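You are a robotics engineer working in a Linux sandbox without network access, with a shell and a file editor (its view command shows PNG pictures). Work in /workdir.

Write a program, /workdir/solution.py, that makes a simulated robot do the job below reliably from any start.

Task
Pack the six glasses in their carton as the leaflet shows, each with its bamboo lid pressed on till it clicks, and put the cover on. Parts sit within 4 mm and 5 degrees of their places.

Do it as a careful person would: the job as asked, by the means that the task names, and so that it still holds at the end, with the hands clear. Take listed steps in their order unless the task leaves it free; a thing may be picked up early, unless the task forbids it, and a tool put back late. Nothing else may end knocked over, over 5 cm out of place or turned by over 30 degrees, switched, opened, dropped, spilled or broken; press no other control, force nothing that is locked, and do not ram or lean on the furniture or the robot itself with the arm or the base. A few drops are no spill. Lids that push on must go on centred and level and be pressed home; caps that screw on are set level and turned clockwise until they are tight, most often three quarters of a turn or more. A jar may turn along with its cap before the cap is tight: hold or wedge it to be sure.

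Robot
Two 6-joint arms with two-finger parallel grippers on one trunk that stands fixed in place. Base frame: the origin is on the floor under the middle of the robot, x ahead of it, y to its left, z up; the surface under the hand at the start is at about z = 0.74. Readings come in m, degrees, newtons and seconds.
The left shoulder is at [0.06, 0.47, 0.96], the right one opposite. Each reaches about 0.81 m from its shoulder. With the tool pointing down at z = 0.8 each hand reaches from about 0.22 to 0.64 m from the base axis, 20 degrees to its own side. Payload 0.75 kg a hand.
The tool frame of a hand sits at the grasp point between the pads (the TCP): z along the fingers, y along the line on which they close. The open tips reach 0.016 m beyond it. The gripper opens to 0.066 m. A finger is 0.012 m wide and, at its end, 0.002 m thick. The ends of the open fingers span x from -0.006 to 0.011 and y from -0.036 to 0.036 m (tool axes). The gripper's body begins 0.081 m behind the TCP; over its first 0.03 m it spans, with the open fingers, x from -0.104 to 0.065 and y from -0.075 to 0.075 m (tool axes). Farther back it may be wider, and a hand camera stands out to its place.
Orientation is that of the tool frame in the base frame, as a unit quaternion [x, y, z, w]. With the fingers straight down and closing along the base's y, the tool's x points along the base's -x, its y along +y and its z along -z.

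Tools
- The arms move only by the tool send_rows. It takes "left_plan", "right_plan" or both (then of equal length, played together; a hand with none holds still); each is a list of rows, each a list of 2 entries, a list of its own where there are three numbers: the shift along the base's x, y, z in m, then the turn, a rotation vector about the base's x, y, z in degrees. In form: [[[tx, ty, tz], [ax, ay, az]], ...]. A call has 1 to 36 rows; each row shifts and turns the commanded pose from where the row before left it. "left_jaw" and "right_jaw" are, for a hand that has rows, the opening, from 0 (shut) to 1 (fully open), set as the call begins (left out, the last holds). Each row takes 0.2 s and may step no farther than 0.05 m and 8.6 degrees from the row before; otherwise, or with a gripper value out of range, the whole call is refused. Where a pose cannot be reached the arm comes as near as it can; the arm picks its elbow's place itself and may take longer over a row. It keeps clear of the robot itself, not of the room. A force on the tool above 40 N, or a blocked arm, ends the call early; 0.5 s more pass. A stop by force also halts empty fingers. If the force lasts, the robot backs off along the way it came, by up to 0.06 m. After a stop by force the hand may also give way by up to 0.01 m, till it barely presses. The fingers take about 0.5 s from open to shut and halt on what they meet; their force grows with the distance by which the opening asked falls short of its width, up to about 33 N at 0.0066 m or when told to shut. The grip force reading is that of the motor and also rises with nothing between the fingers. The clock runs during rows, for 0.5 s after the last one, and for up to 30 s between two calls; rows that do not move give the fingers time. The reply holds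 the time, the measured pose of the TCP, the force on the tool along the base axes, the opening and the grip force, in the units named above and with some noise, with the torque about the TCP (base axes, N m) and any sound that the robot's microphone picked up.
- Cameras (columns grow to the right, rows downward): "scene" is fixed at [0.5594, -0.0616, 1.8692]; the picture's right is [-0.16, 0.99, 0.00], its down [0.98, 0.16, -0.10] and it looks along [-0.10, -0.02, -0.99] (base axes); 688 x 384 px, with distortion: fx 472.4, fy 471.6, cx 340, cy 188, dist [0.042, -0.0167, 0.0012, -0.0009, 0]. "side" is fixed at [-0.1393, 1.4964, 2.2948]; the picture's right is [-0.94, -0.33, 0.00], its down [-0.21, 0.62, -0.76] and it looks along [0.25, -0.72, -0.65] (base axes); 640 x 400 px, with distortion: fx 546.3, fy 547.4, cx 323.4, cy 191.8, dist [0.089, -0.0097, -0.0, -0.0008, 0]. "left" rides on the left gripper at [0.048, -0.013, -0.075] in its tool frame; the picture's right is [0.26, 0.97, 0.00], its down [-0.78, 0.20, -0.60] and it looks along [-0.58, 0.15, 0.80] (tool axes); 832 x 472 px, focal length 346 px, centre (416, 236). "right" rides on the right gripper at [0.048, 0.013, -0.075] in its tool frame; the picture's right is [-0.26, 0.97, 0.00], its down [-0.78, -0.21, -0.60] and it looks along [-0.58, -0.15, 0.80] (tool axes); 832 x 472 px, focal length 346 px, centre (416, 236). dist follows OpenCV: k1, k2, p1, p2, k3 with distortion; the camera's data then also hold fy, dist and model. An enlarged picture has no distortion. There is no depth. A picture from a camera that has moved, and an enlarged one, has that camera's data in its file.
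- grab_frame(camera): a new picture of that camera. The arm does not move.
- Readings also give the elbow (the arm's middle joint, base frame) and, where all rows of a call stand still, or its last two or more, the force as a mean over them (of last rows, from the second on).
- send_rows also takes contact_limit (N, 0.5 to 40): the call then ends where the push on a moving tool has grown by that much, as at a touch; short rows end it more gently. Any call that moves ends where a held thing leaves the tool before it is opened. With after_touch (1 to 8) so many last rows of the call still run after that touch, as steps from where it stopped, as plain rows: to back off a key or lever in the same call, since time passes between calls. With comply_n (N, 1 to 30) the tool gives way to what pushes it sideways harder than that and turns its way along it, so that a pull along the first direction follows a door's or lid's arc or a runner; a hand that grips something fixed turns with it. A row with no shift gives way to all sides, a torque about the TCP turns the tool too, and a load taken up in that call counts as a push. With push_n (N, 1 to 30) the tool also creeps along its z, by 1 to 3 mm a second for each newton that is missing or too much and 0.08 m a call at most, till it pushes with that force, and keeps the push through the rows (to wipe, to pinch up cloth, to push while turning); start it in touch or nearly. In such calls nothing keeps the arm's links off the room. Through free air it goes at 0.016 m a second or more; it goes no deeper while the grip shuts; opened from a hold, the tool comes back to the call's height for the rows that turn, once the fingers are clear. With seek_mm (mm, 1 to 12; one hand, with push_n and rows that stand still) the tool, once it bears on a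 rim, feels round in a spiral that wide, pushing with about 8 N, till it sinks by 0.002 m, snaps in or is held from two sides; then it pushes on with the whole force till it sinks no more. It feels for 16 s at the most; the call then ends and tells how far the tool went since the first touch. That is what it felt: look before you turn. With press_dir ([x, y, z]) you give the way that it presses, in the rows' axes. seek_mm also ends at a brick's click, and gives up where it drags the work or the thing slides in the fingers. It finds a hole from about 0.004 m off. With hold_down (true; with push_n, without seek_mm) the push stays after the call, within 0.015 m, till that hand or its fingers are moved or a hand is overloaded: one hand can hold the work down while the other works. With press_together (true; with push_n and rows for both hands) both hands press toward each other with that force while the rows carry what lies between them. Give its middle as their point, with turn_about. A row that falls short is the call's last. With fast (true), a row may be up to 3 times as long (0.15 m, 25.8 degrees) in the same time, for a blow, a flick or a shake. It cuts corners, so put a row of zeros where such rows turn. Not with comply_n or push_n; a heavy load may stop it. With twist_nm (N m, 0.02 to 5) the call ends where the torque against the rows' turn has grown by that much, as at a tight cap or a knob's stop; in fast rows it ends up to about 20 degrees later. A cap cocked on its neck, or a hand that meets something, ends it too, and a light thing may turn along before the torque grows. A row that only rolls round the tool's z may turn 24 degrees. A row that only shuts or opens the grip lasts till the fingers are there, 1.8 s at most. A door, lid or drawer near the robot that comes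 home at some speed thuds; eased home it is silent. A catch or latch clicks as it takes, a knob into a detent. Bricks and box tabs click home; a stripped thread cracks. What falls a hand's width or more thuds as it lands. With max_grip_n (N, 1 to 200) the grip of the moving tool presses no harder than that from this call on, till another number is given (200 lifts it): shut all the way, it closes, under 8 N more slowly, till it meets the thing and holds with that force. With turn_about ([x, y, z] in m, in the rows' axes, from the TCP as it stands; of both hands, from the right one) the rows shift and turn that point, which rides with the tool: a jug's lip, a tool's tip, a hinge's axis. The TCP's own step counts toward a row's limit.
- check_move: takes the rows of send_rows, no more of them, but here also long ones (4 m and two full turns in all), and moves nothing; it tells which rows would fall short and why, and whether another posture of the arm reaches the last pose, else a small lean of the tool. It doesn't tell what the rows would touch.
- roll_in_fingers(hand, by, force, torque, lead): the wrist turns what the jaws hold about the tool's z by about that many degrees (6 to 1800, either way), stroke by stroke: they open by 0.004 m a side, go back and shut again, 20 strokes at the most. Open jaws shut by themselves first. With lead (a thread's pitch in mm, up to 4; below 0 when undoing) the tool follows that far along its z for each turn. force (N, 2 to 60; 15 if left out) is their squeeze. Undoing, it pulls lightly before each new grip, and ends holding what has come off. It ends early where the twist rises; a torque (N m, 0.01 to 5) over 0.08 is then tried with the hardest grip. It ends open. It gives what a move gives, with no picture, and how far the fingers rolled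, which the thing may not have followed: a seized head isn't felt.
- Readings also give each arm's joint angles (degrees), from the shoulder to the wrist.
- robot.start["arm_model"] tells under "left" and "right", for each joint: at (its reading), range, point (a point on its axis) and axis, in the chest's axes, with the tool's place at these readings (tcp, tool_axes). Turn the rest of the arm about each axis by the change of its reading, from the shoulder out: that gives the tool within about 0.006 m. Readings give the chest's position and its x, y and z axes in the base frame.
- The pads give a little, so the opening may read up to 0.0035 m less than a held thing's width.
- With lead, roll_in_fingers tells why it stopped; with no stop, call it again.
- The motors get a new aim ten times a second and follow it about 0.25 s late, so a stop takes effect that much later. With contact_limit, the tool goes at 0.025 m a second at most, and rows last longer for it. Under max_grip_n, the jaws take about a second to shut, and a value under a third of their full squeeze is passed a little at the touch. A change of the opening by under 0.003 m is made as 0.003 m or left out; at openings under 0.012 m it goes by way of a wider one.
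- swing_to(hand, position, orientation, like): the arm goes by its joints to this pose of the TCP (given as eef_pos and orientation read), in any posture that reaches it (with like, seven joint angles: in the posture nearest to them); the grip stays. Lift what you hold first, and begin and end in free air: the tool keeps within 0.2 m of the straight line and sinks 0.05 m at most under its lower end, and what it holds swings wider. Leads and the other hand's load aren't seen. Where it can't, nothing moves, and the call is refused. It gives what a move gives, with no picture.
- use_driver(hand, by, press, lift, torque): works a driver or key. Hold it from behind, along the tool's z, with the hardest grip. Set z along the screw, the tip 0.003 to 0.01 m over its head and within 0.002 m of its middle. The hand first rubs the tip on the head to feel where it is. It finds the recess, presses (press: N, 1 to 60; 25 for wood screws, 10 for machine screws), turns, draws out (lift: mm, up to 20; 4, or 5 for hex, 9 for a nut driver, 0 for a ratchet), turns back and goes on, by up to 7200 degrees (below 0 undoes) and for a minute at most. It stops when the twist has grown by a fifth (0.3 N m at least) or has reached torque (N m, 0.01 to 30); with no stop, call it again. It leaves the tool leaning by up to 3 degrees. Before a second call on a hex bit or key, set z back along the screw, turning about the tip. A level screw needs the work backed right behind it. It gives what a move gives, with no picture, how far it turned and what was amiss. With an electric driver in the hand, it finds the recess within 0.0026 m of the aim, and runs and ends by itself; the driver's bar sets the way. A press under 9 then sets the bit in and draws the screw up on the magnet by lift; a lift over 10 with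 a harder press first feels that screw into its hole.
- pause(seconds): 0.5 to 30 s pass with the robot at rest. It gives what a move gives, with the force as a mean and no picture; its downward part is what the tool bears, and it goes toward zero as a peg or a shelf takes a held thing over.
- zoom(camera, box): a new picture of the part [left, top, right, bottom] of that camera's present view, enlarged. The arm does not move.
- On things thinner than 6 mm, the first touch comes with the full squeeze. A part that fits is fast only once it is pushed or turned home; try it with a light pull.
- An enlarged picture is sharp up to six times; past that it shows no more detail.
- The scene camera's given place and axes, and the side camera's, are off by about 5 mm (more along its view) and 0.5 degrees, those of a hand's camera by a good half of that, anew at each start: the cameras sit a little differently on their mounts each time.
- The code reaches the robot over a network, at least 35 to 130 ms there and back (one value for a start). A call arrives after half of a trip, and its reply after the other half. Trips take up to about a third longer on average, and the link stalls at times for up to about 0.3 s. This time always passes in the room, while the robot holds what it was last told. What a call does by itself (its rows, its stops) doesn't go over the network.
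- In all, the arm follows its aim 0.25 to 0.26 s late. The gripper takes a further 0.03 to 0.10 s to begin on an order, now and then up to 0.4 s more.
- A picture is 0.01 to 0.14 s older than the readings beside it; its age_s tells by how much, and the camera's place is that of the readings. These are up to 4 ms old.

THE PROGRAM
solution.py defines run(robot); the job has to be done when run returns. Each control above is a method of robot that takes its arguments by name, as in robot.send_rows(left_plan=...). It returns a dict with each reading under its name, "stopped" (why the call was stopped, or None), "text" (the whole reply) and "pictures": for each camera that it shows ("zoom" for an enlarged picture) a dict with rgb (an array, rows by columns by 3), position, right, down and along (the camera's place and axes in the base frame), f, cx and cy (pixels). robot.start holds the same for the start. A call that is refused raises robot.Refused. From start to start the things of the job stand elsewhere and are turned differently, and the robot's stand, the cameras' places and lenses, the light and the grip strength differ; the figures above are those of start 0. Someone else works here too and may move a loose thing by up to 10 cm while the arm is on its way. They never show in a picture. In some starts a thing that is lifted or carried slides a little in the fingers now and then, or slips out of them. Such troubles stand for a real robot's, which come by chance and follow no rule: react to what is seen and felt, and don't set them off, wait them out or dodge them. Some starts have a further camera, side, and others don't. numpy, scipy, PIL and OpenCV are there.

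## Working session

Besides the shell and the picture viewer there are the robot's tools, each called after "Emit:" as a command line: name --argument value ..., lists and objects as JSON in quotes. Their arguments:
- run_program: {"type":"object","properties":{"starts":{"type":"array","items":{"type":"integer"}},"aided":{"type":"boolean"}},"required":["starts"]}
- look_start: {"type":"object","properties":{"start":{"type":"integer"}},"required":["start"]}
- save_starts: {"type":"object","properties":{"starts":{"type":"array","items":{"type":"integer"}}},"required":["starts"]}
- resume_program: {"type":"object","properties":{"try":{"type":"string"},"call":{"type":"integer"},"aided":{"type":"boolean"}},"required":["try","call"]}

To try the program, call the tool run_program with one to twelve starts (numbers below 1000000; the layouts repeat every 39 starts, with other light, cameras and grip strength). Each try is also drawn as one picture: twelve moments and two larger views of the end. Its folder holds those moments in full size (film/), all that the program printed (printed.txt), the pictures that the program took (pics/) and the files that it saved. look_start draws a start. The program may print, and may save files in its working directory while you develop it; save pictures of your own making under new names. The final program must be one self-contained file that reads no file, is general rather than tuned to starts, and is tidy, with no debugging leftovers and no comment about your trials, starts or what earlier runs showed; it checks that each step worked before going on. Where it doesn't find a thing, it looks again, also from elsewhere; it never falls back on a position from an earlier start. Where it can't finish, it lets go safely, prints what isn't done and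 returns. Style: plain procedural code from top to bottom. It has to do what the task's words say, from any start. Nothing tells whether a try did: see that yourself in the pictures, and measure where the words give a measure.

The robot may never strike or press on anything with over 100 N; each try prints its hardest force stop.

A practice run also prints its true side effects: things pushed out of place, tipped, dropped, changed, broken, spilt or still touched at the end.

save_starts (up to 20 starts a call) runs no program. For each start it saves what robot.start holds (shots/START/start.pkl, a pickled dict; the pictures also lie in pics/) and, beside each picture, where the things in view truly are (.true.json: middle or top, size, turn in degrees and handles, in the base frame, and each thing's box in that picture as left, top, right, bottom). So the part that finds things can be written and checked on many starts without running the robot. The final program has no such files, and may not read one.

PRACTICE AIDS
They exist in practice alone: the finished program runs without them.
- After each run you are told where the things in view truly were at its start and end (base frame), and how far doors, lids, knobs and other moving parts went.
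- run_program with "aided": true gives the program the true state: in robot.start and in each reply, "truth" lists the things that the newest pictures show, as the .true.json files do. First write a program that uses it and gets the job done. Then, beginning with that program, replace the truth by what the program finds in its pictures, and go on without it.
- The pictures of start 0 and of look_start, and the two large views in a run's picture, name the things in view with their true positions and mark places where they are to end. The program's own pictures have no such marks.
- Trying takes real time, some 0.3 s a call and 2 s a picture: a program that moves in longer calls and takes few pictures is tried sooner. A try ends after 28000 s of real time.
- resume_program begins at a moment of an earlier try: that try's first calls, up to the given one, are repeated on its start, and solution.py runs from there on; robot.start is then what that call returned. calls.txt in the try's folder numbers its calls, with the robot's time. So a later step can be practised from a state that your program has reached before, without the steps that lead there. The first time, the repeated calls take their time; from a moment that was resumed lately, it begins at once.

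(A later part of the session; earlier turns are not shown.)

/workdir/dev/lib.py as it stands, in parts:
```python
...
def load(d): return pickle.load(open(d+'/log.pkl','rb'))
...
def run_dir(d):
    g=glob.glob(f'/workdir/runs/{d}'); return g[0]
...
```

```bash
cd /workdir; cat src/d_vision.py; cat src/e_search.py
```

```text
# ---------------------------------------------------------------- fitting a model to a picture

def project(picture, camera, points):
    local = apply(inverse(camera), points)
    depth = np.maximum(local[:, 2:], 0.005)
    return local[:, :2] / depth * picture["f"] + [picture["cx"] - 0.5, picture["cy"] - 0.5]


def rays_through(picture, camera, pixels):
    rays = np.c_[(pixels - [picture["cx"] - 0.5, picture["cy"] - 0.5]) / picture["f"], np.ones(len(pixels))]
    return rays @ camera[:3, :3].T / np.linalg.norm(rays, axis=1, keepdims=True)


def sample(picture, pixels):
    """Log colours at pixels; their differences do not depend on exposure or colour cast."""
    if "log" not in picture:
        picture["log"] = np.log(cv2.GaussianBlur(picture["rgb"].astype(np.float32), (0, 0), 0.6) + 12)
    pixels = np.clip(pixels, -10, 10000).astype(np.float32)
    return cv2.remap(picture["log"], pixels[..., 0], pixels[..., 1], cv2.INTER_LINEAR, borderMode=cv2.BORDER_REPLICATE)


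@lru_cache(maxsize=64)
def arm_shape(hand, joints):
    _, pivots, axes = chain(hand, joints)
    links = []
    for a, b, across, half in ((pivots[1], pivots[2], axes[1], 0.045), (pivots[2], pivots[3], axes[2], 0.035)):
        over = np.cross(across, b - a) / np.linalg.norm(b - a)
        links.append(solid([(end + half * (i * across + j * over)) / MM
                            for end in (a, b) for i in (1, -1) for j in (1, -1)], BLACK, False))
    return shape_of(links)


def bodies(ignore=()):
    """Pose and solid of every part of every known thing and of the arms."""
    result = []
    for name, thing in THINGS.items():
        if thing["shape"] and thing["known"] and name not in ignore:
            frame = place(name)
            result += [(frame, s) for s in thing["shape"]["solids"]]
            if name in SIDE:
                result += [(np.eye(4), s) for s in arm_shape(name, tuple(true_joints(name).round()))["solids"]]
    return result


def cast(eye, rays, ignore):
    """Distance to the first body on each ray, and the log colour expected there in light from above."""
    depth, opaque = np.full((2, len(rays)), 9.0)
    colour = np.tile(np.array(FLOOR_GREY, float), (len(rays), 1))
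    for frame, body in bodies(ignore):
        toward = apply(frame, body["centre"]) - eye
        cone = toward @ toward - body["radius"] ** 2
        near = np.flatnonzero(rays @ toward > (np.sqrt(cone) if cone > 0 else -9))
        if len(near) == 0:
            continue
        normals = body["planes"][:, :3] @ frame[:3, :3].T
        slope = rays[near] @ normals.T + 1e-12
        reach = (normals @ (frame[:3, 3] - eye) - body["planes"][:, 3]) / slope
        entries = np.where(slope < 0, reach, -9)
        entry = entries.max(1)
        hit = (entry > 0) & (entry < np.where(slope > 0, reach, 9).min(1)) & (entry < opaque[near])
        depth[near[hit]] = np.minimum(depth[near[hit]], entry[hit])
        if body["colour"] is not None:
            opaque[near[hit]] = entry[hit]
            light = 0.45 + 0.55 * np.maximum(normals[entries[hit].argmax(1), 2], 0)
            colour[near[hit]] = np.outer(light, body["colour"])
    return depth, np.log(colour + 12)


def expected_edges(name, picture):
    """The edge samples of a thing that should show in a picture.

    Each has a point, a pixel, a normal (a pixel long, or more where pixels are finer than the model),
    the colour step across it (zero where that is uncertain) and, on a glass's rim, the rim's half width.
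    """
    frame, camera = place(name) @ offset(STATE["jitter"]), place(picture["camera"])
    eye, is_glass = camera[:3, 3], THINGS[name]["kind"] == "glass"
    edges = THINGS[name]["shape"]["edges"]
    view = apply(inverse(frame), eye) - edges[:, :3]
    front_a, front_b = (view * edges[:, 6:9]).sum(1) > 0, (view * edges[:, 9:]).sum(1) > 0
    crease = (edges[:, 6:9] * edges[:, 9:]).sum(1) < 0.9
    printed = np.zeros(len(edges), bool)
    if name == "straw box":
        printed = (edges[:, 1] * view[:, 1] > 0) & (np.abs(view[:, 1]) < 0.2 * np.linalg.norm(view, axis=1))
    edges = edges[np.where(crease, front_a | front_b, front_a != front_b) & ~printed]
    pixels = project(picture, camera, apply(frame, edges[:, :3]))
    edges = edges[((pixels > 3) & (pixels < np.array(picture["rgb"].shape[1::-1]) - 4)).all(1)]
    edges = edges[::len(edges) // 700 + 1]
    points = apply(frame, edges[:, :3])
    pixels = project(picture, camera, points)
    along = project(picture, camera, points + 1e-5 * edges[:, 3:6] @ frame[:3, :3].T) - pixels
    normals = along[:, ::-1] * [-1, 1] / (np.linalg.norm(along, axis=1, keepdims=True) + 1e-12)
    outward = pixels - project(picture, camera, apply(frame, edges[:, :3] * [0, 0, 1]))
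    normals[(normals * outward).sum(1) < 0] *= -1
    probes = np.vstack([pixels, pixels + 1.5 * normals, pixels - 1.5 * normals])
    depth, colour = cast(eye, rays_through(picture, camera, probes), [name] * is_glass)
    depth, colour = depth.reshape(3, -1), colour.reshape(3, -1, 3)
    distance = np.linalg.norm(points - eye, axis=1)
    steps = colour[1] - colour[2]
    steps[is_glass | (np.linalg.norm(steps, axis=1) < 0.4)] = 0
    per_mm = picture["f"] * MM / ((points - eye) @ camera[:3, 2])
    unit = np.maximum(1, per_mm * (0.5 if is_glass else 0.3))
    rim = 1.15 * per_mm / unit * (is_glass & (edges[:, 2] > 105 * MM))
    shows = (depth[0] > distance - 0.7 * MM) & (depth.min(0) > distance - 15 * MM)
    return dict(points=points[shows], pixels=pixels[shows], normals=(normals * unit[:, None])[shows],
                steps=steps[shows], rim=rim[shows], sure=((rim > 0) | steps.any(1))[shows])


def seen_edges(picture, edges, reach):
    """Offsets along the normals, and weights, of the best matches in the picture for each edge sample."""
    offsets = np.arange(-reach - 1, reach + 2)
    normals, steps, rim = edges["normals"][:, None], edges["steps"], edges["rim"][:, None]

    def profile(shift):
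        lines = edges["pixels"][:, None] + (offsets + shift)[..., None] * normals
        return sum(sample(picture, lines + k * normals[..., ::-1] * [1, -1]) for k in (-1.3, 0, 1.3)) / 3

    after, before = profile(rim + 1), profile(-rim - 1)
    shade = 0.65 * (steps.std(1, keepdims=True) > 0.2)      # where the hue changes, brightness counts for less
    steps = steps - shade * steps.mean(1, keepdims=True)
    found = after - before - shade[:, None] * (after - before).mean(2, keepdims=True)
    size, change = np.linalg.norm(steps, axis=1)[:, None] + 1e-9, np.linalg.norm(found, axis=2) + 1e-9
    signal = np.where(size > 0.1, np.einsum("ijk,ik->ij", found, steps) / size, change)
    weight = np.where(size > 0.1, np.minimum((signal - 0.06) / (0.15 * size), (signal / change - 0.3) / 0.4),
                      np.minimum((signal - 0.08) / 0.25, 0.5))
    if rim.any():
        ridge = np.mean([np.minimum(np.linalg.norm(inner - after, axis=2), np.linalg.norm(inner - before, axis=2))
                         for inner in (profile(k * rim) for k in (-0.55, 0, 0.55))], axis=0) - 0.3 * change
        outermost = change - np.maximum(*[np.linalg.norm(profile(rim + k) - after, axis=2) for k in (2.5, 4.5)])
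        signal = np.where(rim > 0, ridge, change)
        weight = np.where(rim > 0, (ridge - 0.06) / 0.15, np.minimum(outermost / 0.15, 0.8))
    left, centre, right = signal[:, :-2], signal[:, 1:-1], signal[:, 2:]
    weight = np.clip(weight[:, 1:-1], 0, 1) * ((centre >= left) & (centre > right))
    where = offsets[1:-1] + 0.5 * (left - right) / np.minimum(left - 2 * centre + right, -1e-6)
    best = np.argsort(-weight * (1 + centre), axis=1)[:, :min(2 + reach // 4, 8)]
    return np.take_along_axis(where, best, 1), np.take_along_axis(weight, best, 1)


def align(slopes, where, weight, centre, cov, blur, tries, worth):
    """The small motion that best lays the edges on their matches, annealed from many starting guesses."""
    firmness, size = np.linalg.inv(cov), len(centre)
    share = min(1.0, worth / len(slopes))
    guesses = np.zeros((tries, size))
    guesses[1:] = centre + 1.3 * STATE["random"].standard_normal((tries - 1, size)) @ np.linalg.cholesky(cov).T
    products = (slopes[:, :, None] * slopes[:, None]).reshape(len(slopes), -1)
    while True:
        for _ in range(2):
            near = weight * np.exp(-0.5 * ((where - (guesses @ slopes.T)[:, :, None]) / blur) ** 2)
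            total = near.sum(2)
            trust = share / blur ** 2 / (total + 0.15)
            information = ((trust * total) @ products).reshape(-1, size, size)
            pull = (trust * (near * where).sum(2)) @ slopes + firmness @ centre
            guesses = np.linalg.solve(information + firmness, pull[..., None])[..., 0]
        surprise = np.einsum("ij,jk,ik->i", guesses - centre, firmness, guesses - centre)
        order = np.argsort(surprise / 2 - share * np.log(total + 0.15).sum(1))
        if blur <= 0.6:
            return guesses[order[0]], information[order[0]], surprise[order[0]]
        guesses = guesses[order[:len(order) // 2 + 1]]
        blur = max(0.6, 0.65 * blur)


def sensitivity(name, picture, edges):
    """How the filter's errors move a thing against a camera, and how that motion shifts the edge samples."""
    camera, points, normals = place(picture["camera"]), edges["points"], edges["normals"]
    pivot = points.mean(0)
    relative = twists(name, pivot) - twists(picture["camera"], pivot)
    relative[:, STATE["jitter"]] = frame_twists(place(name), pivot)
    shifts = np.array([((project(picture, camera, points + 1e-6 * axis) - edges["pixels"]) * normals).sum(1)
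                       for axis in np.eye(3)]).T / (1e-6 * (normals ** 2).sum(1, keepdims=True))
    return relative, np.c_[shifts, np.cross(points - pivot, shifts)]


def fit(name, pictures, least=0.55, near=False):
    """Fits a thing to pictures of one moment and, if the share least of its edges match, corrects the filter.

    Returns that share, or None where too little of the thing is in view. With near, the edges are
    only sought close to where they are expected.
    """
    forget(STATE["jitter"], spread(0.15, 0.1))
    prior, cov = STATE["mean"].copy(), STATE["cov"]
    for stage in (1 if near else 0, 1, 2):
        views = [(picture, expected_edges(name, picture)) for picture in pictures]
        views = [(picture, edges) for picture, edges in views if edges["sure"].sum() >= 16]
        if not views:
            STATE["mean"] = prior
            return None
        relative, slopes = zip(*[sensitivity(name, *view) for view in views])
        relative, slopes = np.vstack(relative), block_diag(*slopes)
        relative_cov = relative @ cov @ relative.T
        doubt_px = np.sqrt(np.percentile(((slopes @ relative_cov) * slopes).sum(1), 90))
        reach = int(min(3.5 * doubt_px + 4, (70, 8, 4)[stage]))
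        where, weight = map(np.vstack, zip(*[seen_edges(*view, reach) for view in views]))
        centre = relative @ (prior - STATE["mean"])
        tries = int(np.clip(8 * doubt_px, 1, 120)) if stage == 0 else 1
        blur = np.clip(doubt_px / 2, 1.2, (6, 2, 1.2)[stage])
        some = slice(None, None, 1 + (len(slopes) * tries) // 20000)
        worth = 1 if THINGS[name]["kind"] in SCENERY else 60 * len(views)
        motion, information, surprise = align(slopes[some], where[some], weight[some], centre, relative_cov,
                                              blur, tries, worth)
        gain = cov @ relative.T @ np.linalg.inv(relative_cov)
        STATE["mean"] = prior + gain @ (motion - centre)
    matches = (weight * (np.abs(where - (slopes @ motion)[:, None]) < 1.2)).max(1)
    sure = np.concatenate([edges["sure"] for _, edges in views])
    share, STATE["evidence"] = matches[sure].mean(), (matches.sum(), len(matches))
    if THINGS[name]["kind"] == "glass" and (~sure).sum() >= 20:       # from the side, its outline shows best
        share = max(share, 0.5 * share + 0.6 * matches[~sure].mean())
    STATE["last fit"] = (sure.sum(), len(sure), share, matches.mean(), surprise, doubt_px)  # DEV
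    if surprise > 40:
        share, STATE["evidence"] = 0.0, (0, len(matches))
    if share < least:
        STATE["mean"] = prior
        return share
    remaining = np.linalg.inv(np.linalg.inv(relative_cov) + information)
    STATE["cov"] = cov - gain @ (relative_cov - remaining) @ gain.T
    STATE["cov"] = (STATE["cov"] + STATE["cov"].T) / 2
    STATE["mean"][STATE["jitter"]] = 0
    return share


def follow(name, pictures, least=0.55):
    """Like fit, but takes the thing as shifted where that explains the pictures clearly better."""
    before = saved_filter()
    share = fit(name, pictures, least)
    for shift, enough in ((4, 0.88), (14, 0.6)):
        if share is None or share > enough:
            break
        best, evidence = saved_filter(), STATE["evidence"]
        restore_filter(before)
        doubt(name, shift)
        shifted = fit(name, pictures, max(least, share + 0.05)) or 0
        matched, count = STATE["evidence"]
        if shifted >= max(least, share + 0.05) and matched > evidence[0] * count / evidence[1] + 0.04 * count + 6:
            trace("   shifted", name, shift, "%.2f > %.2f" % (shifted, share), np.round([*evidence, matched, count]))  # DEV
            share = shifted
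        else:
            restore_filter(best)
            STATE["evidence"] = evidence
    return share


# ---------------------------------------------------------------- taking pictures and searching them

def zoomed(camera, box):
    picture = call("zoom", camera=camera, box=[int(round(b)) for b in box])["pictures"]["zoom"]
    return dict(picture, camera=camera + " camera")


def grabbed(hand):
    picture = dict(call("grab_frame", camera=hand)["pictures"][hand], camera=hand + " camera")
    note("picture", picture)  # DEV
    return picture


def wide_picture(camera, low, high):
    """A sharp picture of the table between the corners low and high, pieced together from enlargements."""
    lens, frame = STATE["lens"][camera], place(camera + " camera")
    size = np.array(lens["rgb"].shape[1::-1])
    corners = np.array([(x, y, z) for x in (low[0], high[0]) for y in (low[1], high[1]) for z in (TABLE_Z, 0.86)])
    outline = cv2.convexHull(project(lens, frame, corners).astype(np.float32))[:, 0]
    first, last = np.clip(outline.min(0), 0, size), np.clip(outline.max(0), 0, size)
    scale = np.clip(np.linalg.norm(corners.mean(0) - frame[:3, 3]) / lens["f"] / (0.9 * MM), 1.5, 6)
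    piece = size / scale
    last = np.minimum(np.maximum(last, first + piece), size)
    first = np.minimum(first, last - piece)
    result = dict(camera=camera + " camera", f=scale * lens["f"],
                  cx=scale * (lens["cx"] - first[0]), cy=scale * (lens["cy"] - first[1]))
    canvas = np.zeros((*(scale * (last - first))[::-1].astype(int), 3), np.uint8)
    lefts, tops = (np.linspace(a, b - p, int(np.ceil((b - a - p) / (0.92 * p) - 1e-6)) + 1)
                   for a, b, p in zip(first, last, piece))
    for corner in [np.array([left, top]) for top in tops for left in lefts]:
        box = (corner + piece * np.array([(0, 0), (1, 0), (1, 1), (0, 1)])).astype(np.float32)
        if cv2.intersectConvexConvex(outline, box)[0] > 0:
            part = zoomed(camera, [*corner, *(corner + piece)])
            k = result["f"] / part["f"]
            warp = np.array([[k, 0, result["cx"] - 0.5 - k * (part["cx"] - 0.5)],
                             [0, k, result["cy"] - 0.5 - k * (part["cy"] - 0.5)]])
            layer = cv2.warpAffine(part["rgb"], warp, canvas.shape[1::-1], np.zeros_like(canvas), cv2.INTER_CUBIC,
                                   cv2.BORDER_TRANSPARENT)
            new = layer.any(2)
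            shared = new & canvas.any(2)
            exposure = (canvas[shared].sum(0) + 1000) / (layer[shared].sum(0) + 1000)
            canvas[new] = np.clip(exposure * layer[new], 1, 255)
    result["rgb"] = canvas
    note("picture", result)  # DEV
    return result


def top_outline(kind):
    """Points on a kind's outline at the height of its top face, and the way in which its tint falls off there."""
    edges = KINDS[kind]["shape"]["edges"]
    edges = edges[(np.abs(edges[:, 2] - KINDS[kind]["top"] * MM) < 1e-4) & (np.abs(edges[:, 5]) < 0.01)]
    points, outward = edges[:, :2], edges[:, 6:8] + edges[:, 9:11]
    outward = outward / np.linalg.norm(outward, axis=1, keepdims=True)
    if kind == "glass":
        return np.vstack([points + 1.2 * MM * outward, points - 1.2 * MM * outward]), np.vstack([-outward, outward])
    return points, outward


def from_above(picture, first, size, height):
    """The log colours on a level plane from the corner first on, a pixel to the millimetre; zero out of view."""
    xs, ys = np.meshgrid(first[0] + MM * np.arange(size[0]), first[1] + MM * np.arange(size[1]))
    plane = np.c_[xs.ravel(), ys.ravel(), np.full(xs.size, height)]
    pixels = project(picture, place(picture["camera"]), plane).reshape(*xs.shape, 2)
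    return sample(picture, pixels) * ((pixels >= 0) & (pixels < picture["rgb"].shape[1::-1])).all(2, keepdims=True)


def likely_poses(kind, picture, low, high):
    """The upright poses between the corners low and high where the top outline matches best, with their scores."""
    about = KINDS[kind]
    points, outward = top_outline(kind)
    margin = int(np.linalg.norm(points, axis=1).max() / MM) + 4
    coarse = 2 if about["period"] else 1
    first = np.array(low) - margin * MM
    size = (np.subtract(high, low) / MM + 2 * margin).astype(int) // coarse * coarse
    support = TABLE_Z if kind == "carton" else TRAY_Z
    tint = from_above(picture, first, size, support + about["top"] * MM) @ np.float32(about["tint"])
    slope = np.dstack(np.gradient(cv2.GaussianBlur(tint, (0, 0), 0.7))[::-1])
    slope /= np.linalg.norm(slope, axis=2, keepdims=True) + 0.03
    slope = cv2.resize(slope, None, fx=1 / coarse, fy=1 / coarse, interpolation=cv2.INTER_AREA)
    half = margin // coarse
    best, best_angle = -1, 0
    for angle in np.arange(0, max(about["period"], 1), 2.0):
        spin = about_z(angle)[:2, :2].T
        columns, rows = np.round(points @ spin / (coarse * MM) + half).astype(int).T
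        template = np.zeros((2 * half + 1, 2 * half + 1, 2), np.float32)
        np.add.at(template, (rows, columns), -outward @ spin / len(points))
        score = cv2.matchTemplate(slope, template, cv2.TM_CCORR)
        best_angle, best = np.where(score > best, angle, best_angle), np.maximum(score, best)
    peaks = np.argwhere((best == cv2.dilate(best, np.ones((11, 11)))) & (best > 0.35))
    peaks = peaks[np.argsort(-best[tuple(peaks.T)])[:16]]
    return [(best[row, column], pose(about_z(best_angle[row, column]),
                                     [*(first + (np.array([column, row]) + half + 0.5) * coarse * MM - MM / 2), 0]))
            for row, column in peaks]


def tray_poses(picture, low, high):
    """Poses of trays that just take in a large blue patch."""
    first = np.array(low) - 0.05
    colours = from_above(picture, first, (np.subtract(high, low) / MM + 100).astype(int), TABLE_Z + 0.012)
    blue = (cv2.GaussianBlur(colours, (0, 0), 1.5) @ np.float32([-0.5, -0.5, 1]) > 0.3).astype(np.uint8)
    blue = cv2.morphologyEx(cv2.morphologyEx(blue, cv2.MORPH_OPEN, np.ones((4, 4))), cv2.MORPH_CLOSE, np.ones((31, 31)))
    result = []
    for patch in cv2.findContours(blue, cv2.RETR_EXTERNAL, cv2.CHAIN_APPROX_SIMPLE)[0]:
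        middle, sides, angle = cv2.minAreaRect(patch)
        misfit = np.abs(np.sort(sides) - (310, 350)).max()
        if misfit < 40:
            trace("tray patch", np.round(sides))  # DEV
            frame = pose(about_z(angle + 90 * (sides[0] < sides[1])), [*(first + np.array(middle) * MM), 0])
            result.append((1 - misfit / 100, frame))
    return result


def leaflet_poses(picture):
    """Poses of the leaflet with a corner of its foot at a corner of the largest white patch."""
    rgb, camera = picture["rgb"], place(picture["camera"])
    table = np.median(rgb[rgb[:, :, 1] > 1.15 * rgb[:, :, 0]], axis=0)
    white = ((rgb[:, :, 0] > 1.4 * table[0]) & (rgb[:, :, 2] > 1.25 * table[2])).astype(np.uint8)
    result = []
    for patch in sorted(cv2.findContours(white, cv2.RETR_EXTERNAL, cv2.CHAIN_APPROX_SIMPLE)[0], key=cv2.contourArea)[-2:]:
        rays = rays_through(picture, camera, cv2.approxPolyDP(cv2.convexHull(patch), 5, True)[:, 0])
        corners = camera[:3, 3] + rays * (TABLE_Z - camera[2, 3]) / rays[:, 2:]
        for a, b in zip(np.roll(corners, -1, 0), corners):
            if 0.15 < np.linalg.norm(b - a) < 0.46:
                result += [(0.8, pose(about_z(heading(b - a)), corner) @ pose(position=(x, 0.074, 0)))
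                           for corner, x in ((a, 0.21), (b, -0.21))]
    return result


def footprint(name, frame=None):
    """The outline of a thing on the table, in millimetres."""
    corners = apply(place(name) if frame is None else frame, THINGS[name]["shape"]["corners"])
    return cv2.convexHull((corners[:, :2] / MM).astype(np.float32))


def depth_in(outline, point):
    """How far a point lies inside an outline; negative outside."""
    return cv2.pointPolygonTest(outline, (point[0] / MM, point[1] / MM), True) * MM


def standing(name, frame):
    """The frame set upright on the tray or the table under it."""
    on_tray = THINGS[name]["kind"] != "tray" and any(
        THINGS[tray]["known"] and depth_in(footprint(tray), frame[:2, 3]) > 0 for tray in names_of("tray"))
    return pose(about_z(heading(frame[:3, 0])), [*frame[:2, 3], TRAY_Z if on_tray else TABLE_Z])


def try_at(name, frame, picture):
    """Takes a thing as found if it fits the picture at this pose, where nothing else stands. Returns how well."""
    kind, outline = THINGS[name]["kind"], footprint(name, frame)
    for other, thing in THINGS.items():
        if (thing["kind"] in KINDS and thing["known"] and thing["parent"] is None
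                and (thing["kind"] == "tray") == (kind == "tray")
                and cv2.intersectConvexConvex(outline, footprint(other))[0] > 0.2 * cv2.contourArea(outline)):
            return 0
    reset(name, standing(name, frame), None, 30)
    least = 0.25 if kind in SCENERY else 0.5
    share = fit(name, [picture], least, near=kind != "leaflet") or 0
    THINGS[name]["known"] = share >= least
    return share


def search(picture, low, high):
    """Looks between the corners low and high for the things whose place is not known."""
    for kind in KINDS:
        missing = [name for name in names_of(kind) if not THINGS[name]["known"]]
        if not missing:
            continue
        candidates = (leaflet_poses(picture) if kind == "leaflet" else tray_poses(picture, low, high) if kind == "tray"
                      else likely_poses(kind, picture, low, high))
        ranked, before = [], saved_filter()
        for score, frame in candidates:
            if len(ranked) < len(missing) + 3 or ranked[len(missing) - 1][0] < score + 1:
                ranked = sorted(ranked + [(score + try_at(missing[0], frame, picture), frame, score)], key=lambda r: -r[0])
                THINGS[missing[0]]["known"] = False
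                restore_filter(before)
        trace(kind, *["%.2f+%.2f" % (r[2], r[0] - r[2]) for r in ranked[:len(missing) + 2]])  # DEV
        for merit, frame, _ in ranked:
            if missing and merit > (1.1 if kind in (*SCENERY, "glass") else 1.4):
                try_at(missing[0], frame, picture)
                missing = [name for name in missing if not THINGS[name]["known"]]
```

```bash
cd /workdir; ls runs | tail -20; cat dev/s8.py; sed -n '/===== lid1/,$p' runs/021_start40/trace.txt | cut -c1-200 | head -90
```

```text
019_start22
019_start25
019_start27
019_start31
019_start5
019_start6
019_start9
020_start14
021_start39
021_start40
021_start42
021_start43
021_start44
021_start45
021_start47
021_start49
021_start51
021_start54
021_start61
021_start64
from lib import *
np.set_printoptions(precision=2,suppress=True,linewidth=220)
d=sys.argv[1]; lens,L=load(run_dir(d)); R=[tuple(map(int,a.split('-'))) for a in sys.argv[2:]]
for e in L:
    if any(a<=e[1]<=b for a,b in R):
        if e[0]=='move':
            _,n,hand,p0,p1,dr,lead,j,push,held,F=e
            print('  move',n,hand[0],'goal',p1.round(0),'short',(p1-j).round(1),'w',lead[:,0].round(1),'f',lead[:,1].round(1),'F',F,push or '')
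        elif e[0]=='call' and (e[4].get('heard') or e[4].get('stopped') or e[2]=='swing_to' or 'short' in e[4]['text']): print('call',e[1],e[2],e[4].get('heard'),e[4].get('stopped'),e[4]['text'][:0])
 750  1014 ===== lid1
 756  1014 check can:96 li1:100 li2:100 li3:100 li4:100 li6:100 cor:100 
 756  1014 plan lid 6 left tilt 10 score 0.70 yaw -165 to -45
 760  1024  look left lid 6:0.89
 764  1029  look left lid 6:0.90
 765  1032  at grip [ 0.5 -0.3 -0.5]
 766  1033  width 53.8 16.0
 768  1036  look left lid 6:0.77
 771  1043  look left right carton:0.94 glass 3:0.75 lid 6:0.77
 771  1043   off 1.9 height 38.6 lean 0.5 Fz -2.2 slip [-1.06  0.02  1.91] [-0.18 -0.74  0.  ]
 777  1052  look left right carton:0.96 glass 3:0.84 lid 6:0.77
 777  1052   off 0.3 height 13.0 lean 0.1 Fz -0.9 slip [-0.85 -0.03  1.68] [-0.21 -0.84  0.  ]
 780  1054  look left right carton:0.95 glass 3:- lid 6:0.82
 780  1054   off 0.3 height 0.6 lean 0.2 Fz -0.4 slip [-0.92 -0.07  1.63] [-0.37 -1.06  0.01]
 781  1056   push 0 [0.2  1.25] 0.9
 783  1056  look left right carton:0.95 glass 3:0.89 lid 6:0.81
 783  1056   off 0.2 height 1.4 lean 0.3 Fz 0.9 slip [-0.84 -0.09  1.5 ] [-0.38 -1.09  0.01]
 789  1062  look left right carton:0.94 glass 3:0.65 lid 6:0.86
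 789  1062 placed lid 6 off 0.5 height 1.3 lean 1.1
 792  1065 SOUND send_rows snap
 793  1070   press 13 [-0.1  0.4 -0. ] [2.3, -2.1, 16.7]
 794  1072   press 21 [0.4 0.7 0. ] [-3.4, 5.3, 22.1]
 795  1076   press 28 [0.8 0.7 0.1] [1.2, 1.3, 31.1]
 796  1079 STOPPED left stopped in row 13 (left hand): the force on the tool passed its limit at 47 N (the readings are from after the stop); the commanded pose is now the measured one
 796  1079 MISHAP stopped in row 13 (left hand): the force on the tool passed its limit at 47 N (the readings are from after the stop); the commanded pose is now the measured one
 802  1079 check can:98 li1:100 li2:100 li3:100 li4:100 cor:100 
 802  1079 plan lid 6 right tilt 0 score 0.90 yaw -44 to -45
 803  1081 MISHAP the right hand has no free way
 809  1081 check can:99 li1:100 li2:100 li3:100 li4:100 cor:100 
 809  1081 plan lid 6 right tilt 0 score 1.10 yaw -29 to -45
 810  1084 MISHAP the right hand has no free way
 816  1084 check can:99 li1:100 li2:100 li3:99 li4:100 cor:100 
 816  1084 plan lid 6 right tilt 10 score 1.27 yaw 31 to 45
 822  1097   press 13 [ -25.4    0.6 -213.6] [3.8, 5.1, 3.5]
 824  1100   press 21 [ -26.     1.3 -215.5] [4.6, 3.5, 5.8]
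 827  1105   press 28 [ -30.     2.1 -221.6] [-3.0, -3.1, -2.5]
 830  1110   press 34 [ -37.1    2.4 -233.7] [-3.6, -4.1, -3.0]
 831  1111 ===== lid2
 837  1111 check can:98 li1:100 li2:100 li3:100 li4:100 cor:100 
 837  1111 plan lid 4 left tilt 0 score 0.80 yaw -30 to 45
 843  1123  look left lid 4:0.92
 848  1130  look left lid 4:0.95
 850  1134  at grip [-0.5 -0.8 -0.6]
 851  1135  width 53.8 15.2
 853  1137  look left lid 4:0.90
 857  1144  look left right carton:- glass 2:0.90 lid 4:0.85
 857  1144   off 1.4 height 35.8 lean 0.3 Fz -1.2 slip [ 1.01 -0.    1.6 ] [ 1.14 -0.44  0.  ]
 861  1148  look left right carton:- glass 2:- lid 4:0.82
 861  1148   off 0.5 height 13.4 lean 0.4 Fz -0.2 slip [ 1.1  -0.02  1.58] [ 1.11 -0.49  0.  ]
 864  1150  look left right carton:- glass 2:- lid 4:0.79
 864  1150   off 0.5 height 2.7 lean 0.3 Fz 0.2 slip [ 1.14 -0.02  1.59] [ 1.03 -0.55  0.  ]
 865  1152   push 0 [0.54 2.74] 0.5
 867  1152  look left right carton:- glass 2:- lid 4:0.75
 867  1152   off 0.5 height 2.7 lean 0.5 Fz 0.5 slip [ 1.14 -0.02  1.6 ] [ 1.01 -0.62  0.  ]
 873  1158  look left right carton:0.98 glass 2:- lid 4:0.96
 873  1158 placed lid 4 off 0.7 height 1.9 lean 0.1
 877  1166   press 13 [0.5 1.1 1.5] [-1.3, 1.7, 11.7]
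 878  1166 SOUND send_rows snap
 878  1169   press 21 [0.2 0.5 2.6] [-3.2, 2.8, 19.1]
 879  1172 ===== lid3
 885  1172 check can:94 li1:100 li2:100 li3:- cor:100 
 885  1172 plan lid 2 left tilt 10 score 0.72 yaw 90 to -45
 889  1182  look left lid 2:0.92
 891  1185  look left lid 2:0.94
 892  1187  at grip [-0.8  0.3  0.1]
 893  1189  width 54.2 16.5
 895  1191  look left lid 2:0.92
 899  1200  look left right carton:0.95 glass 5:0.78 lid 2:0.84
 899  1200   off 1.5 height 31.7 lean 0.4 Fz -1.1 slip [ 0.55 -0.04  1.31] [ 0.12 -0.31  0.  ]
 905  1207  look left right carton:0.95 glass 5:0.97 lid 2:0.86
 905  1207   off 0.3 height 9.6 lean 0.4 Fz 0.5 slip [ 0.62 -0.07  1.33] [ 0.03 -0.42  0.  ]
 908  1209  look left right carton:0.94 glass 5:- lid 2:0.83
 908  1209   off 1.1 height 2.9 lean 0.2 Fz -1.8 slip [ 0.61 -0.09  1.34] [ 0.04 -0.48 -0.  ]
 909  1211   push 0 [1.   0.53] -1.2
 911  1211  look left right carton:0.94 glass 5:- lid 2:0.87
 911  1211   off 1.0 height 0.5 lean 0.3 Fz -1.2 slip [ 0.6  -0.12  1.36] [-0.03 -0.51  0.  ]
 917  1217  look left right carton:0.92 glass 5:- lid 2:0.97
 917  1217 placed lid 2 off 1.2 height 1.3 lean 0.4
 921  1222 SOUND send_rows snap
 921  1225   press 13 [1.6 0.7 1.6] [-0.4, 2.0, 14.4]
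 922  1228 ===== lid4
 926  1228 check can:81 li1:100 li3:100 cor:100 
 926  1228 plan lid 1 left tilt 10 score 0.73 yaw -120 to -45
 930  1235  look left lid 1:0.90
 932  1237  look left lid 1:0.89
 935  1243  at grip [-0.2  1.2 -0.9]
 936  1244  width 53.8 15.5
 938  1247  look left lid 1:0.87
 943  1258  look left right carton:0.96 glass 1:0.91 lid 1:0.93
 943  1258   off 1.3 height 28.8 lean 0.5 Fz 0.1 slip [ 0.42 -0.02  2.28] [-0.46 -1.02  0.  ]
```

```bash
cd /workdir/dev; cat lib.py | head -60; python3 - <<'E'
from lib import *
np.set_printoptions(precision=2,suppress=True,linewidth=220)
lens,L=load(run_dir('021_start40'))
for e in L:
    if 784<=e[1]<=846:
        if e[0]=='call':
            r=e[4]
            cmd=e[6].get('right')
            print(e[1],e[2],{k:(np.round(v,2).tolist() if not isinstance(v,str) else v) for k,v in e[3].items()},'| R',np.round(r['right_eef_pos'],3),r['right_joint angles'],'cmd',None if cmd is None else cmd[:3,3].round(3),r['stopped'] and r['stopped'][:20])
E
```

```text
import glob,pickle,sys,time,types,os
for f in sorted(glob.glob('/workdir/src/[a-z]_*.py')): exec(compile(open(f).read(),f,'exec'))
np.set_printoptions(precision=3,suppress=True,linewidth=190)
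def load(d): return pickle.load(open(d+'/log.pkl','rb'))
KN={'six-cell carton':'carton','carton cover':'cover','small can glass':'glass','small bamboo lid':'lid'}
def true_pose(t): return pose(about_z(t['yaw']),[*t['centre'][:2],t['foot_top_z'][0]])
def from_truth(st,sig=None):
    n={}
    for t in st['truth']:
        k=KN.get(t['name'],t['name']); n[k]=n.get(k,0)+1
        add_thing(k if KINDS[k]['count']==1 else f'{k} {n[k]}',k,true_pose(t),spread((.4,.4,.05),(.02,.02,.4)) if sig is None else sig)
def draw(picture,names,sc=1,gamma=1):
    im=cv2.resize((255*(picture['rgb'][:,:,::-1]/255.)**gamma).astype(np.uint8),None,fx=sc,fy=sc,interpolation=cv2.INTER_CUBIC)
    for name in names:
        E=expected_edges(name,picture)
        if len(E['points'])==0: continue
        wh,w=seen_edges(picture,E,4); ok=(w*(np.abs(wh)<1.2)).max(1)>0.3
        for p,o,su in zip(E['pixels'],ok,E['sure']): cv2.circle(im,tuple(np.round(((p+0.5)*sc-0.5)*8).astype(int)),6,((0,255,0) if o else (0,0,255)) if su else ((255,255,0) if o else (255,0,255)),-1,cv2.LINE_AA,3)
    return im
def tile(ims,cols,out='/workdir/v/a.png',sc=1):
    h=max(i.shape[0] for i in ims); w=max(i.shape[1] for i in ims); rows=(len(ims)+cols-1)//cols
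    S=np.zeros((rows*h,cols*w,3),np.uint8)
    for k,i in enumerate(ims): r,c=divmod(k,cols); S[r*h:r*h+i.shape[0],c*w:c*w+i.shape[1]]=i
    cv2.imwrite(out,S if sc==1 else cv2.resize(S,None,fx=sc,fy=sc,interpolation=cv2.INTER_AREA))
def note(*a): pass
def trace(*a): print(*a)
_dl=open('/workdir/dev/devlog.py').read(); exec(_dl[_dl.index('def restore'):_dl.index('def save')])
def run_dir(d):
    g=glob.glob(f'/workdir/runs/{d}'); return g[0]
def get_pic(d,n,_c={}):
    if d not in _c: _c.clear(); _c[d]=load(run_dir(d))
    lens,L=_c[d]; e=[e for e in L if e[0]=='pic' and e[1]==n][0]; restore(e[3],lens); p=dict(e[2])
    p['rgb']=cv2.imdecode(p['png'],1) if p['png'] is not None else cv2.imread(pic_file(d,n))[:,:,::-1].copy()
    return p
def get_ck(d,label):
    n,snap_,lens=pickle.load(open(f'{run_dir(d)}/ck_{label}.pkl','rb')); restore(snap_,lens)
def pic_file(d,n):
    C=[int(l.split()[0]) for l in open(run_dir(d)+'/calls.txt') if l.split()[-1] in('zoom','grab_frame')]
    F=sorted([f for f in glob.glob(run_dir(d)+'/pics/*.png') if not os.path.basename(f).startswith('000')],key=lambda f:int(os.path.basename(f).split('_')[0]))
    return F[C.index(n)-len(C)]
def scatter(x,y,title='',w=400,h=300,c=None):
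    im=np.full((h,w,3),255,np.uint8); x=np.array(x,float); y=np.array(y,float)
    lo=np.array([x.min(),y.min()]); sp=np.array([np.ptp(x),np.ptp(y)])+1e-9
    f=lambda a,b:(int(10+(a-lo[0])/sp[0]*(w-20)),int(h-20-(b-lo[1])/sp[1]*(h-40)))
    cv2.line(im,f(0,lo[1]),f(0,lo[1]+sp[1]),(200,200,200)); cv2.line(im,f(lo[0],0),f(lo[0]+sp[0],0),(200,200,200))
    for i,(a,b) in enumerate(zip(x,y)): cv2.circle(im,f(a,b),2,(200,0,0) if c is None or not c[i] else (0,0,220),-1)
    cv2.putText(im,f'{title} x {lo[0]:.2f}..{lo[0]+sp[0]:.2f} y {lo[1]:.2f}..{lo[1]+sp[1]:.2f}',(3,13),0,0.45,(0,0,0)); return im
784 send_rows {} | R [ 0.24 -0.21  1.01] [54.2, -22.4, 0.0, 125.0, 1.5, 52.2, -2.6] cmd [ 0.24 -0.21  1.02] None
785 send_rows {'left_jaw': 0.92, 'max_grip_n': 200} | R [ 0.24 -0.21  1.01] [54.2, -22.4, 0.0, 125.0, 1.5, 52.2, -2.6] cmd [ 0.24 -0.21  1.02] None
786 send_rows {} | R [ 0.24 -0.21  1.01] [54.2, -22.4, 0.0, 125.0, 1.5, 52.1, -2.6] cmd [ 0.24 -0.21  1.02] None
787 send_rows {'left_jaw': 1.0, 'max_grip_n': 200} | R [ 0.24 -0.21  1.01] [54.2, -22.4, 0.0, 125.0, 1.5, 52.1, -2.6] cmd [ 0.24 -0.21  1.02] None
790 send_rows {'left_jaw': 0.3, 'max_grip_n': 200} | R [ 0.24 -0.21  1.01] [54.2, -22.4, 0.0, 125.0, 1.5, 52.1, -2.6] cmd [ 0.24 -0.21  1.02] None
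791 send_rows {} | R [ 0.24 -0.21  1.01] [54.2, -22.4, 0.0, 125.0, 1.5, 52.1, -2.6] cmd [ 0.24 -0.21  1.02] None
792 send_rows {} | R [ 0.24 -0.21  1.01] [54.2, -22.4, 0.0, 125.0, 1.5, 52.1, -2.6] cmd [ 0.24 -0.21  1.02] None
793 send_rows {} | R [ 0.24 -0.21  1.01] [54.2, -22.4, 0.0, 125.0, 1.5, 52.1, -2.6] cmd [ 0.24 -0.21  1.02] None
794 send_rows {} | R [ 0.24 -0.21  1.01] [54.2, -22.4, 0.0, 125.0, 1.5, 52.1, -2.6] cmd [ 0.24 -0.21  1.02] None
795 send_rows {} | R [ 0.24 -0.21  1.01] [54.2, -22.4, 0.0, 125.1, 1.5, 52.1, -2.6] cmd [ 0.24 -0.21  1.02] None
796 send_rows {} | R [ 0.24 -0.21  1.01] [54.2, -22.4, 0.0, 125.1, 1.5, 52.1, -2.6] cmd [ 0.24 -0.21  1.02] stopped in row 13 (l
803 send_rows {'right_jaw': 0.3, 'max_grip_n': 200} | R [ 0.24 -0.21  1.01] [54.2, -22.4, 0.0, 125.1, 1.8, 52.1, -2.9] cmd [ 0.24 -0.21  1.02] None
810 send_rows {'right_jaw': 0.3, 'max_grip_n': 200} | R [ 0.24 -0.21  1.01] [54.2, -22.4, 0.0, 125.1, 1.8, 52.1, -2.9] cmd [ 0.24 -0.21  1.02] None
817 send_rows {'right_jaw': 0.3, 'max_grip_n': 200} | R [ 0.24 -0.21  1.01] [54.2, -22.4, 0.0, 125.1, 1.8, 52.1, -2.9] cmd [ 0.24 -0.21  1.02] None
818 send_rows {} | R [ 0.35 -0.06  1.09] [54.3, 25.1, 0.0, 49.1, -0.3, 96.0, 6.9] cmd [ 0.36 -0.05  0.91] None
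819 send_rows {} | R [ 0.35 -0.07  1.16] [54.4, 35.9, 0.0, 16.1, -0.1, 117.3, 6.9] cmd [ 0.36 -0.05  0.89] None
820 send_rows {} | R [ 0.35 -0.07  1.16] [54.4, 36.3, 0.0, 15.1, -0.1, 117.8, 6.9] cmd [ 0.36 -0.06  0.87] None
821 send_rows {} | R [ 0.35 -0.06  1.1 ] [54.6, 27.0, 0.0, 44.7, -0.3, 99.5, 7.1] cmd [ 0.36 -0.06  0.87] None
822 send_rows {} | R [ 0.35 -0.06  1.1 ] [54.6, 27.0, 0.0, 44.8, -0.3, 99.5, 7.1] cmd [ 0.36 -0.06  0.87] None
823 send_rows {} | R [ 0.35 -0.06  1.15] [54.7, 38.7, 0.0, 12.7, -0.3, 118.8, 7.1] cmd [ 0.35 -0.06  0.86] None
824 send_rows {} | R [ 0.35 -0.06  1.1 ] [54.7, 26.7, 0.0, 45.0, -0.2, 99.1, 7.1] cmd [ 0.35 -0.06  0.86] None
825 send_rows {} | R [ 0.35 -0.06  1.15] [54.7, 37.5, 0.0, 13.8, -0.3, 117.6, 6.9] cmd [ 0.35 -0.06  0.85] None
826 send_rows {} | R [ 0.35 -0.06  1.1 ] [54.8, 26.0, 0.0, 45.8, -0.5, 97.7, 7.1] cmd [ 0.35 -0.06  0.85] None
827 send_rows {} | R [ 0.35 -0.06  1.11] [54.8, 26.0, 0.0, 45.0, -0.6, 97.7, 7.1] cmd [ 0.35 -0.06  0.85] None
828 send_rows {} | R [ 0.35 -0.06  1.16] [54.9, 37.7, 0.0, 12.4, -0.6, 115.9, 6.6] cmd [ 0.35 -0.07  0.84] None
829 send_rows {} | R [ 0.36 -0.05  1.11] [54.7, 25.7, 0.0, 45.4, -0.5, 96.2, 6.9] cmd [ 0.35 -0.07  0.84] None
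830 send_rows {} | R [ 0.36 -0.05  1.12] [54.7, 25.7, 0.0, 43.2, -0.5, 96.9, 6.9] cmd [ 0.35 -0.07  0.84] None
831 send_rows {} | R [ 0.36 -0.05  1.16] [54.8, 37.8, 0.0, 12.1, -0.5, 113.6, 6.4] cmd [ 0.36 -0.05  0.93] None
838 send_rows {'right_jaw': 1.0, 'max_grip_n': 200} | R [ 0.36 -0.05  1.16] [54.7, 37.9, 0.0, 11.9, -0.5, 113.7, 6.3] cmd [ 0.36 -0.05  0.93] None
839 send_rows {} | R [ 0.36 -0.05  1.16] [54.7, 38.0, 0.0, 11.6, -0.5, 113.9, 6.3] cmd [ 0.25 -0.18  1.02] None
840 swing_to {'hand': 'left', 'position': [0.36, -0.07, 0.9], 'like': [60.9, 51.2, 0.0, 43.0, -1.1, 74.0, 15.9], 'orientation': [0.38, 0.92, -0.06, 0.1]} | R [ 0.36 -0.05  1.16] [54.7, 38.0, 0.0, 11.6, -0.5, 113.9, 6.3] cmd [ 0.25 -0.18  1.02] None
841 send_rows {'left_jaw': 1.0, 'max_grip_n': 200} | R [ 0.36 -0.05  1.16] [54.7, 38.1, 0.0, 11.7, -0.5, 113.9, 6.3] cmd [ 0.25 -0.18  1.02] None
842 send_rows {} | R [ 0.36 -0.05  1.16] [54.7, 38.1, 0.0, 11.6, -0.4, 113.9, 6.3] cmd [ 0.25 -0.18  1.02] None
844 send_rows {} | R [ 0.36 -0.05  1.16] [54.7, 38.1, 0.0, 11.6, -0.4, 113.9, 6.3] cmd [ 0.25 -0.18  1.02] None
845 send_rows {} | R [ 0.36 -0.05  1.16] [54.7, 38.1, 0.0, 11.6, -0.4, 113.9, 6.3] cmd [ 0.25 -0.18  1.02] None
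846 send_rows {} | R [ 0.36 -0.05  1.16] [54.7, 38.1, 0.0, 11.6, -0.4, 113.9, 6.3] cmd [ 0.25 -0.18  1.02] None
```

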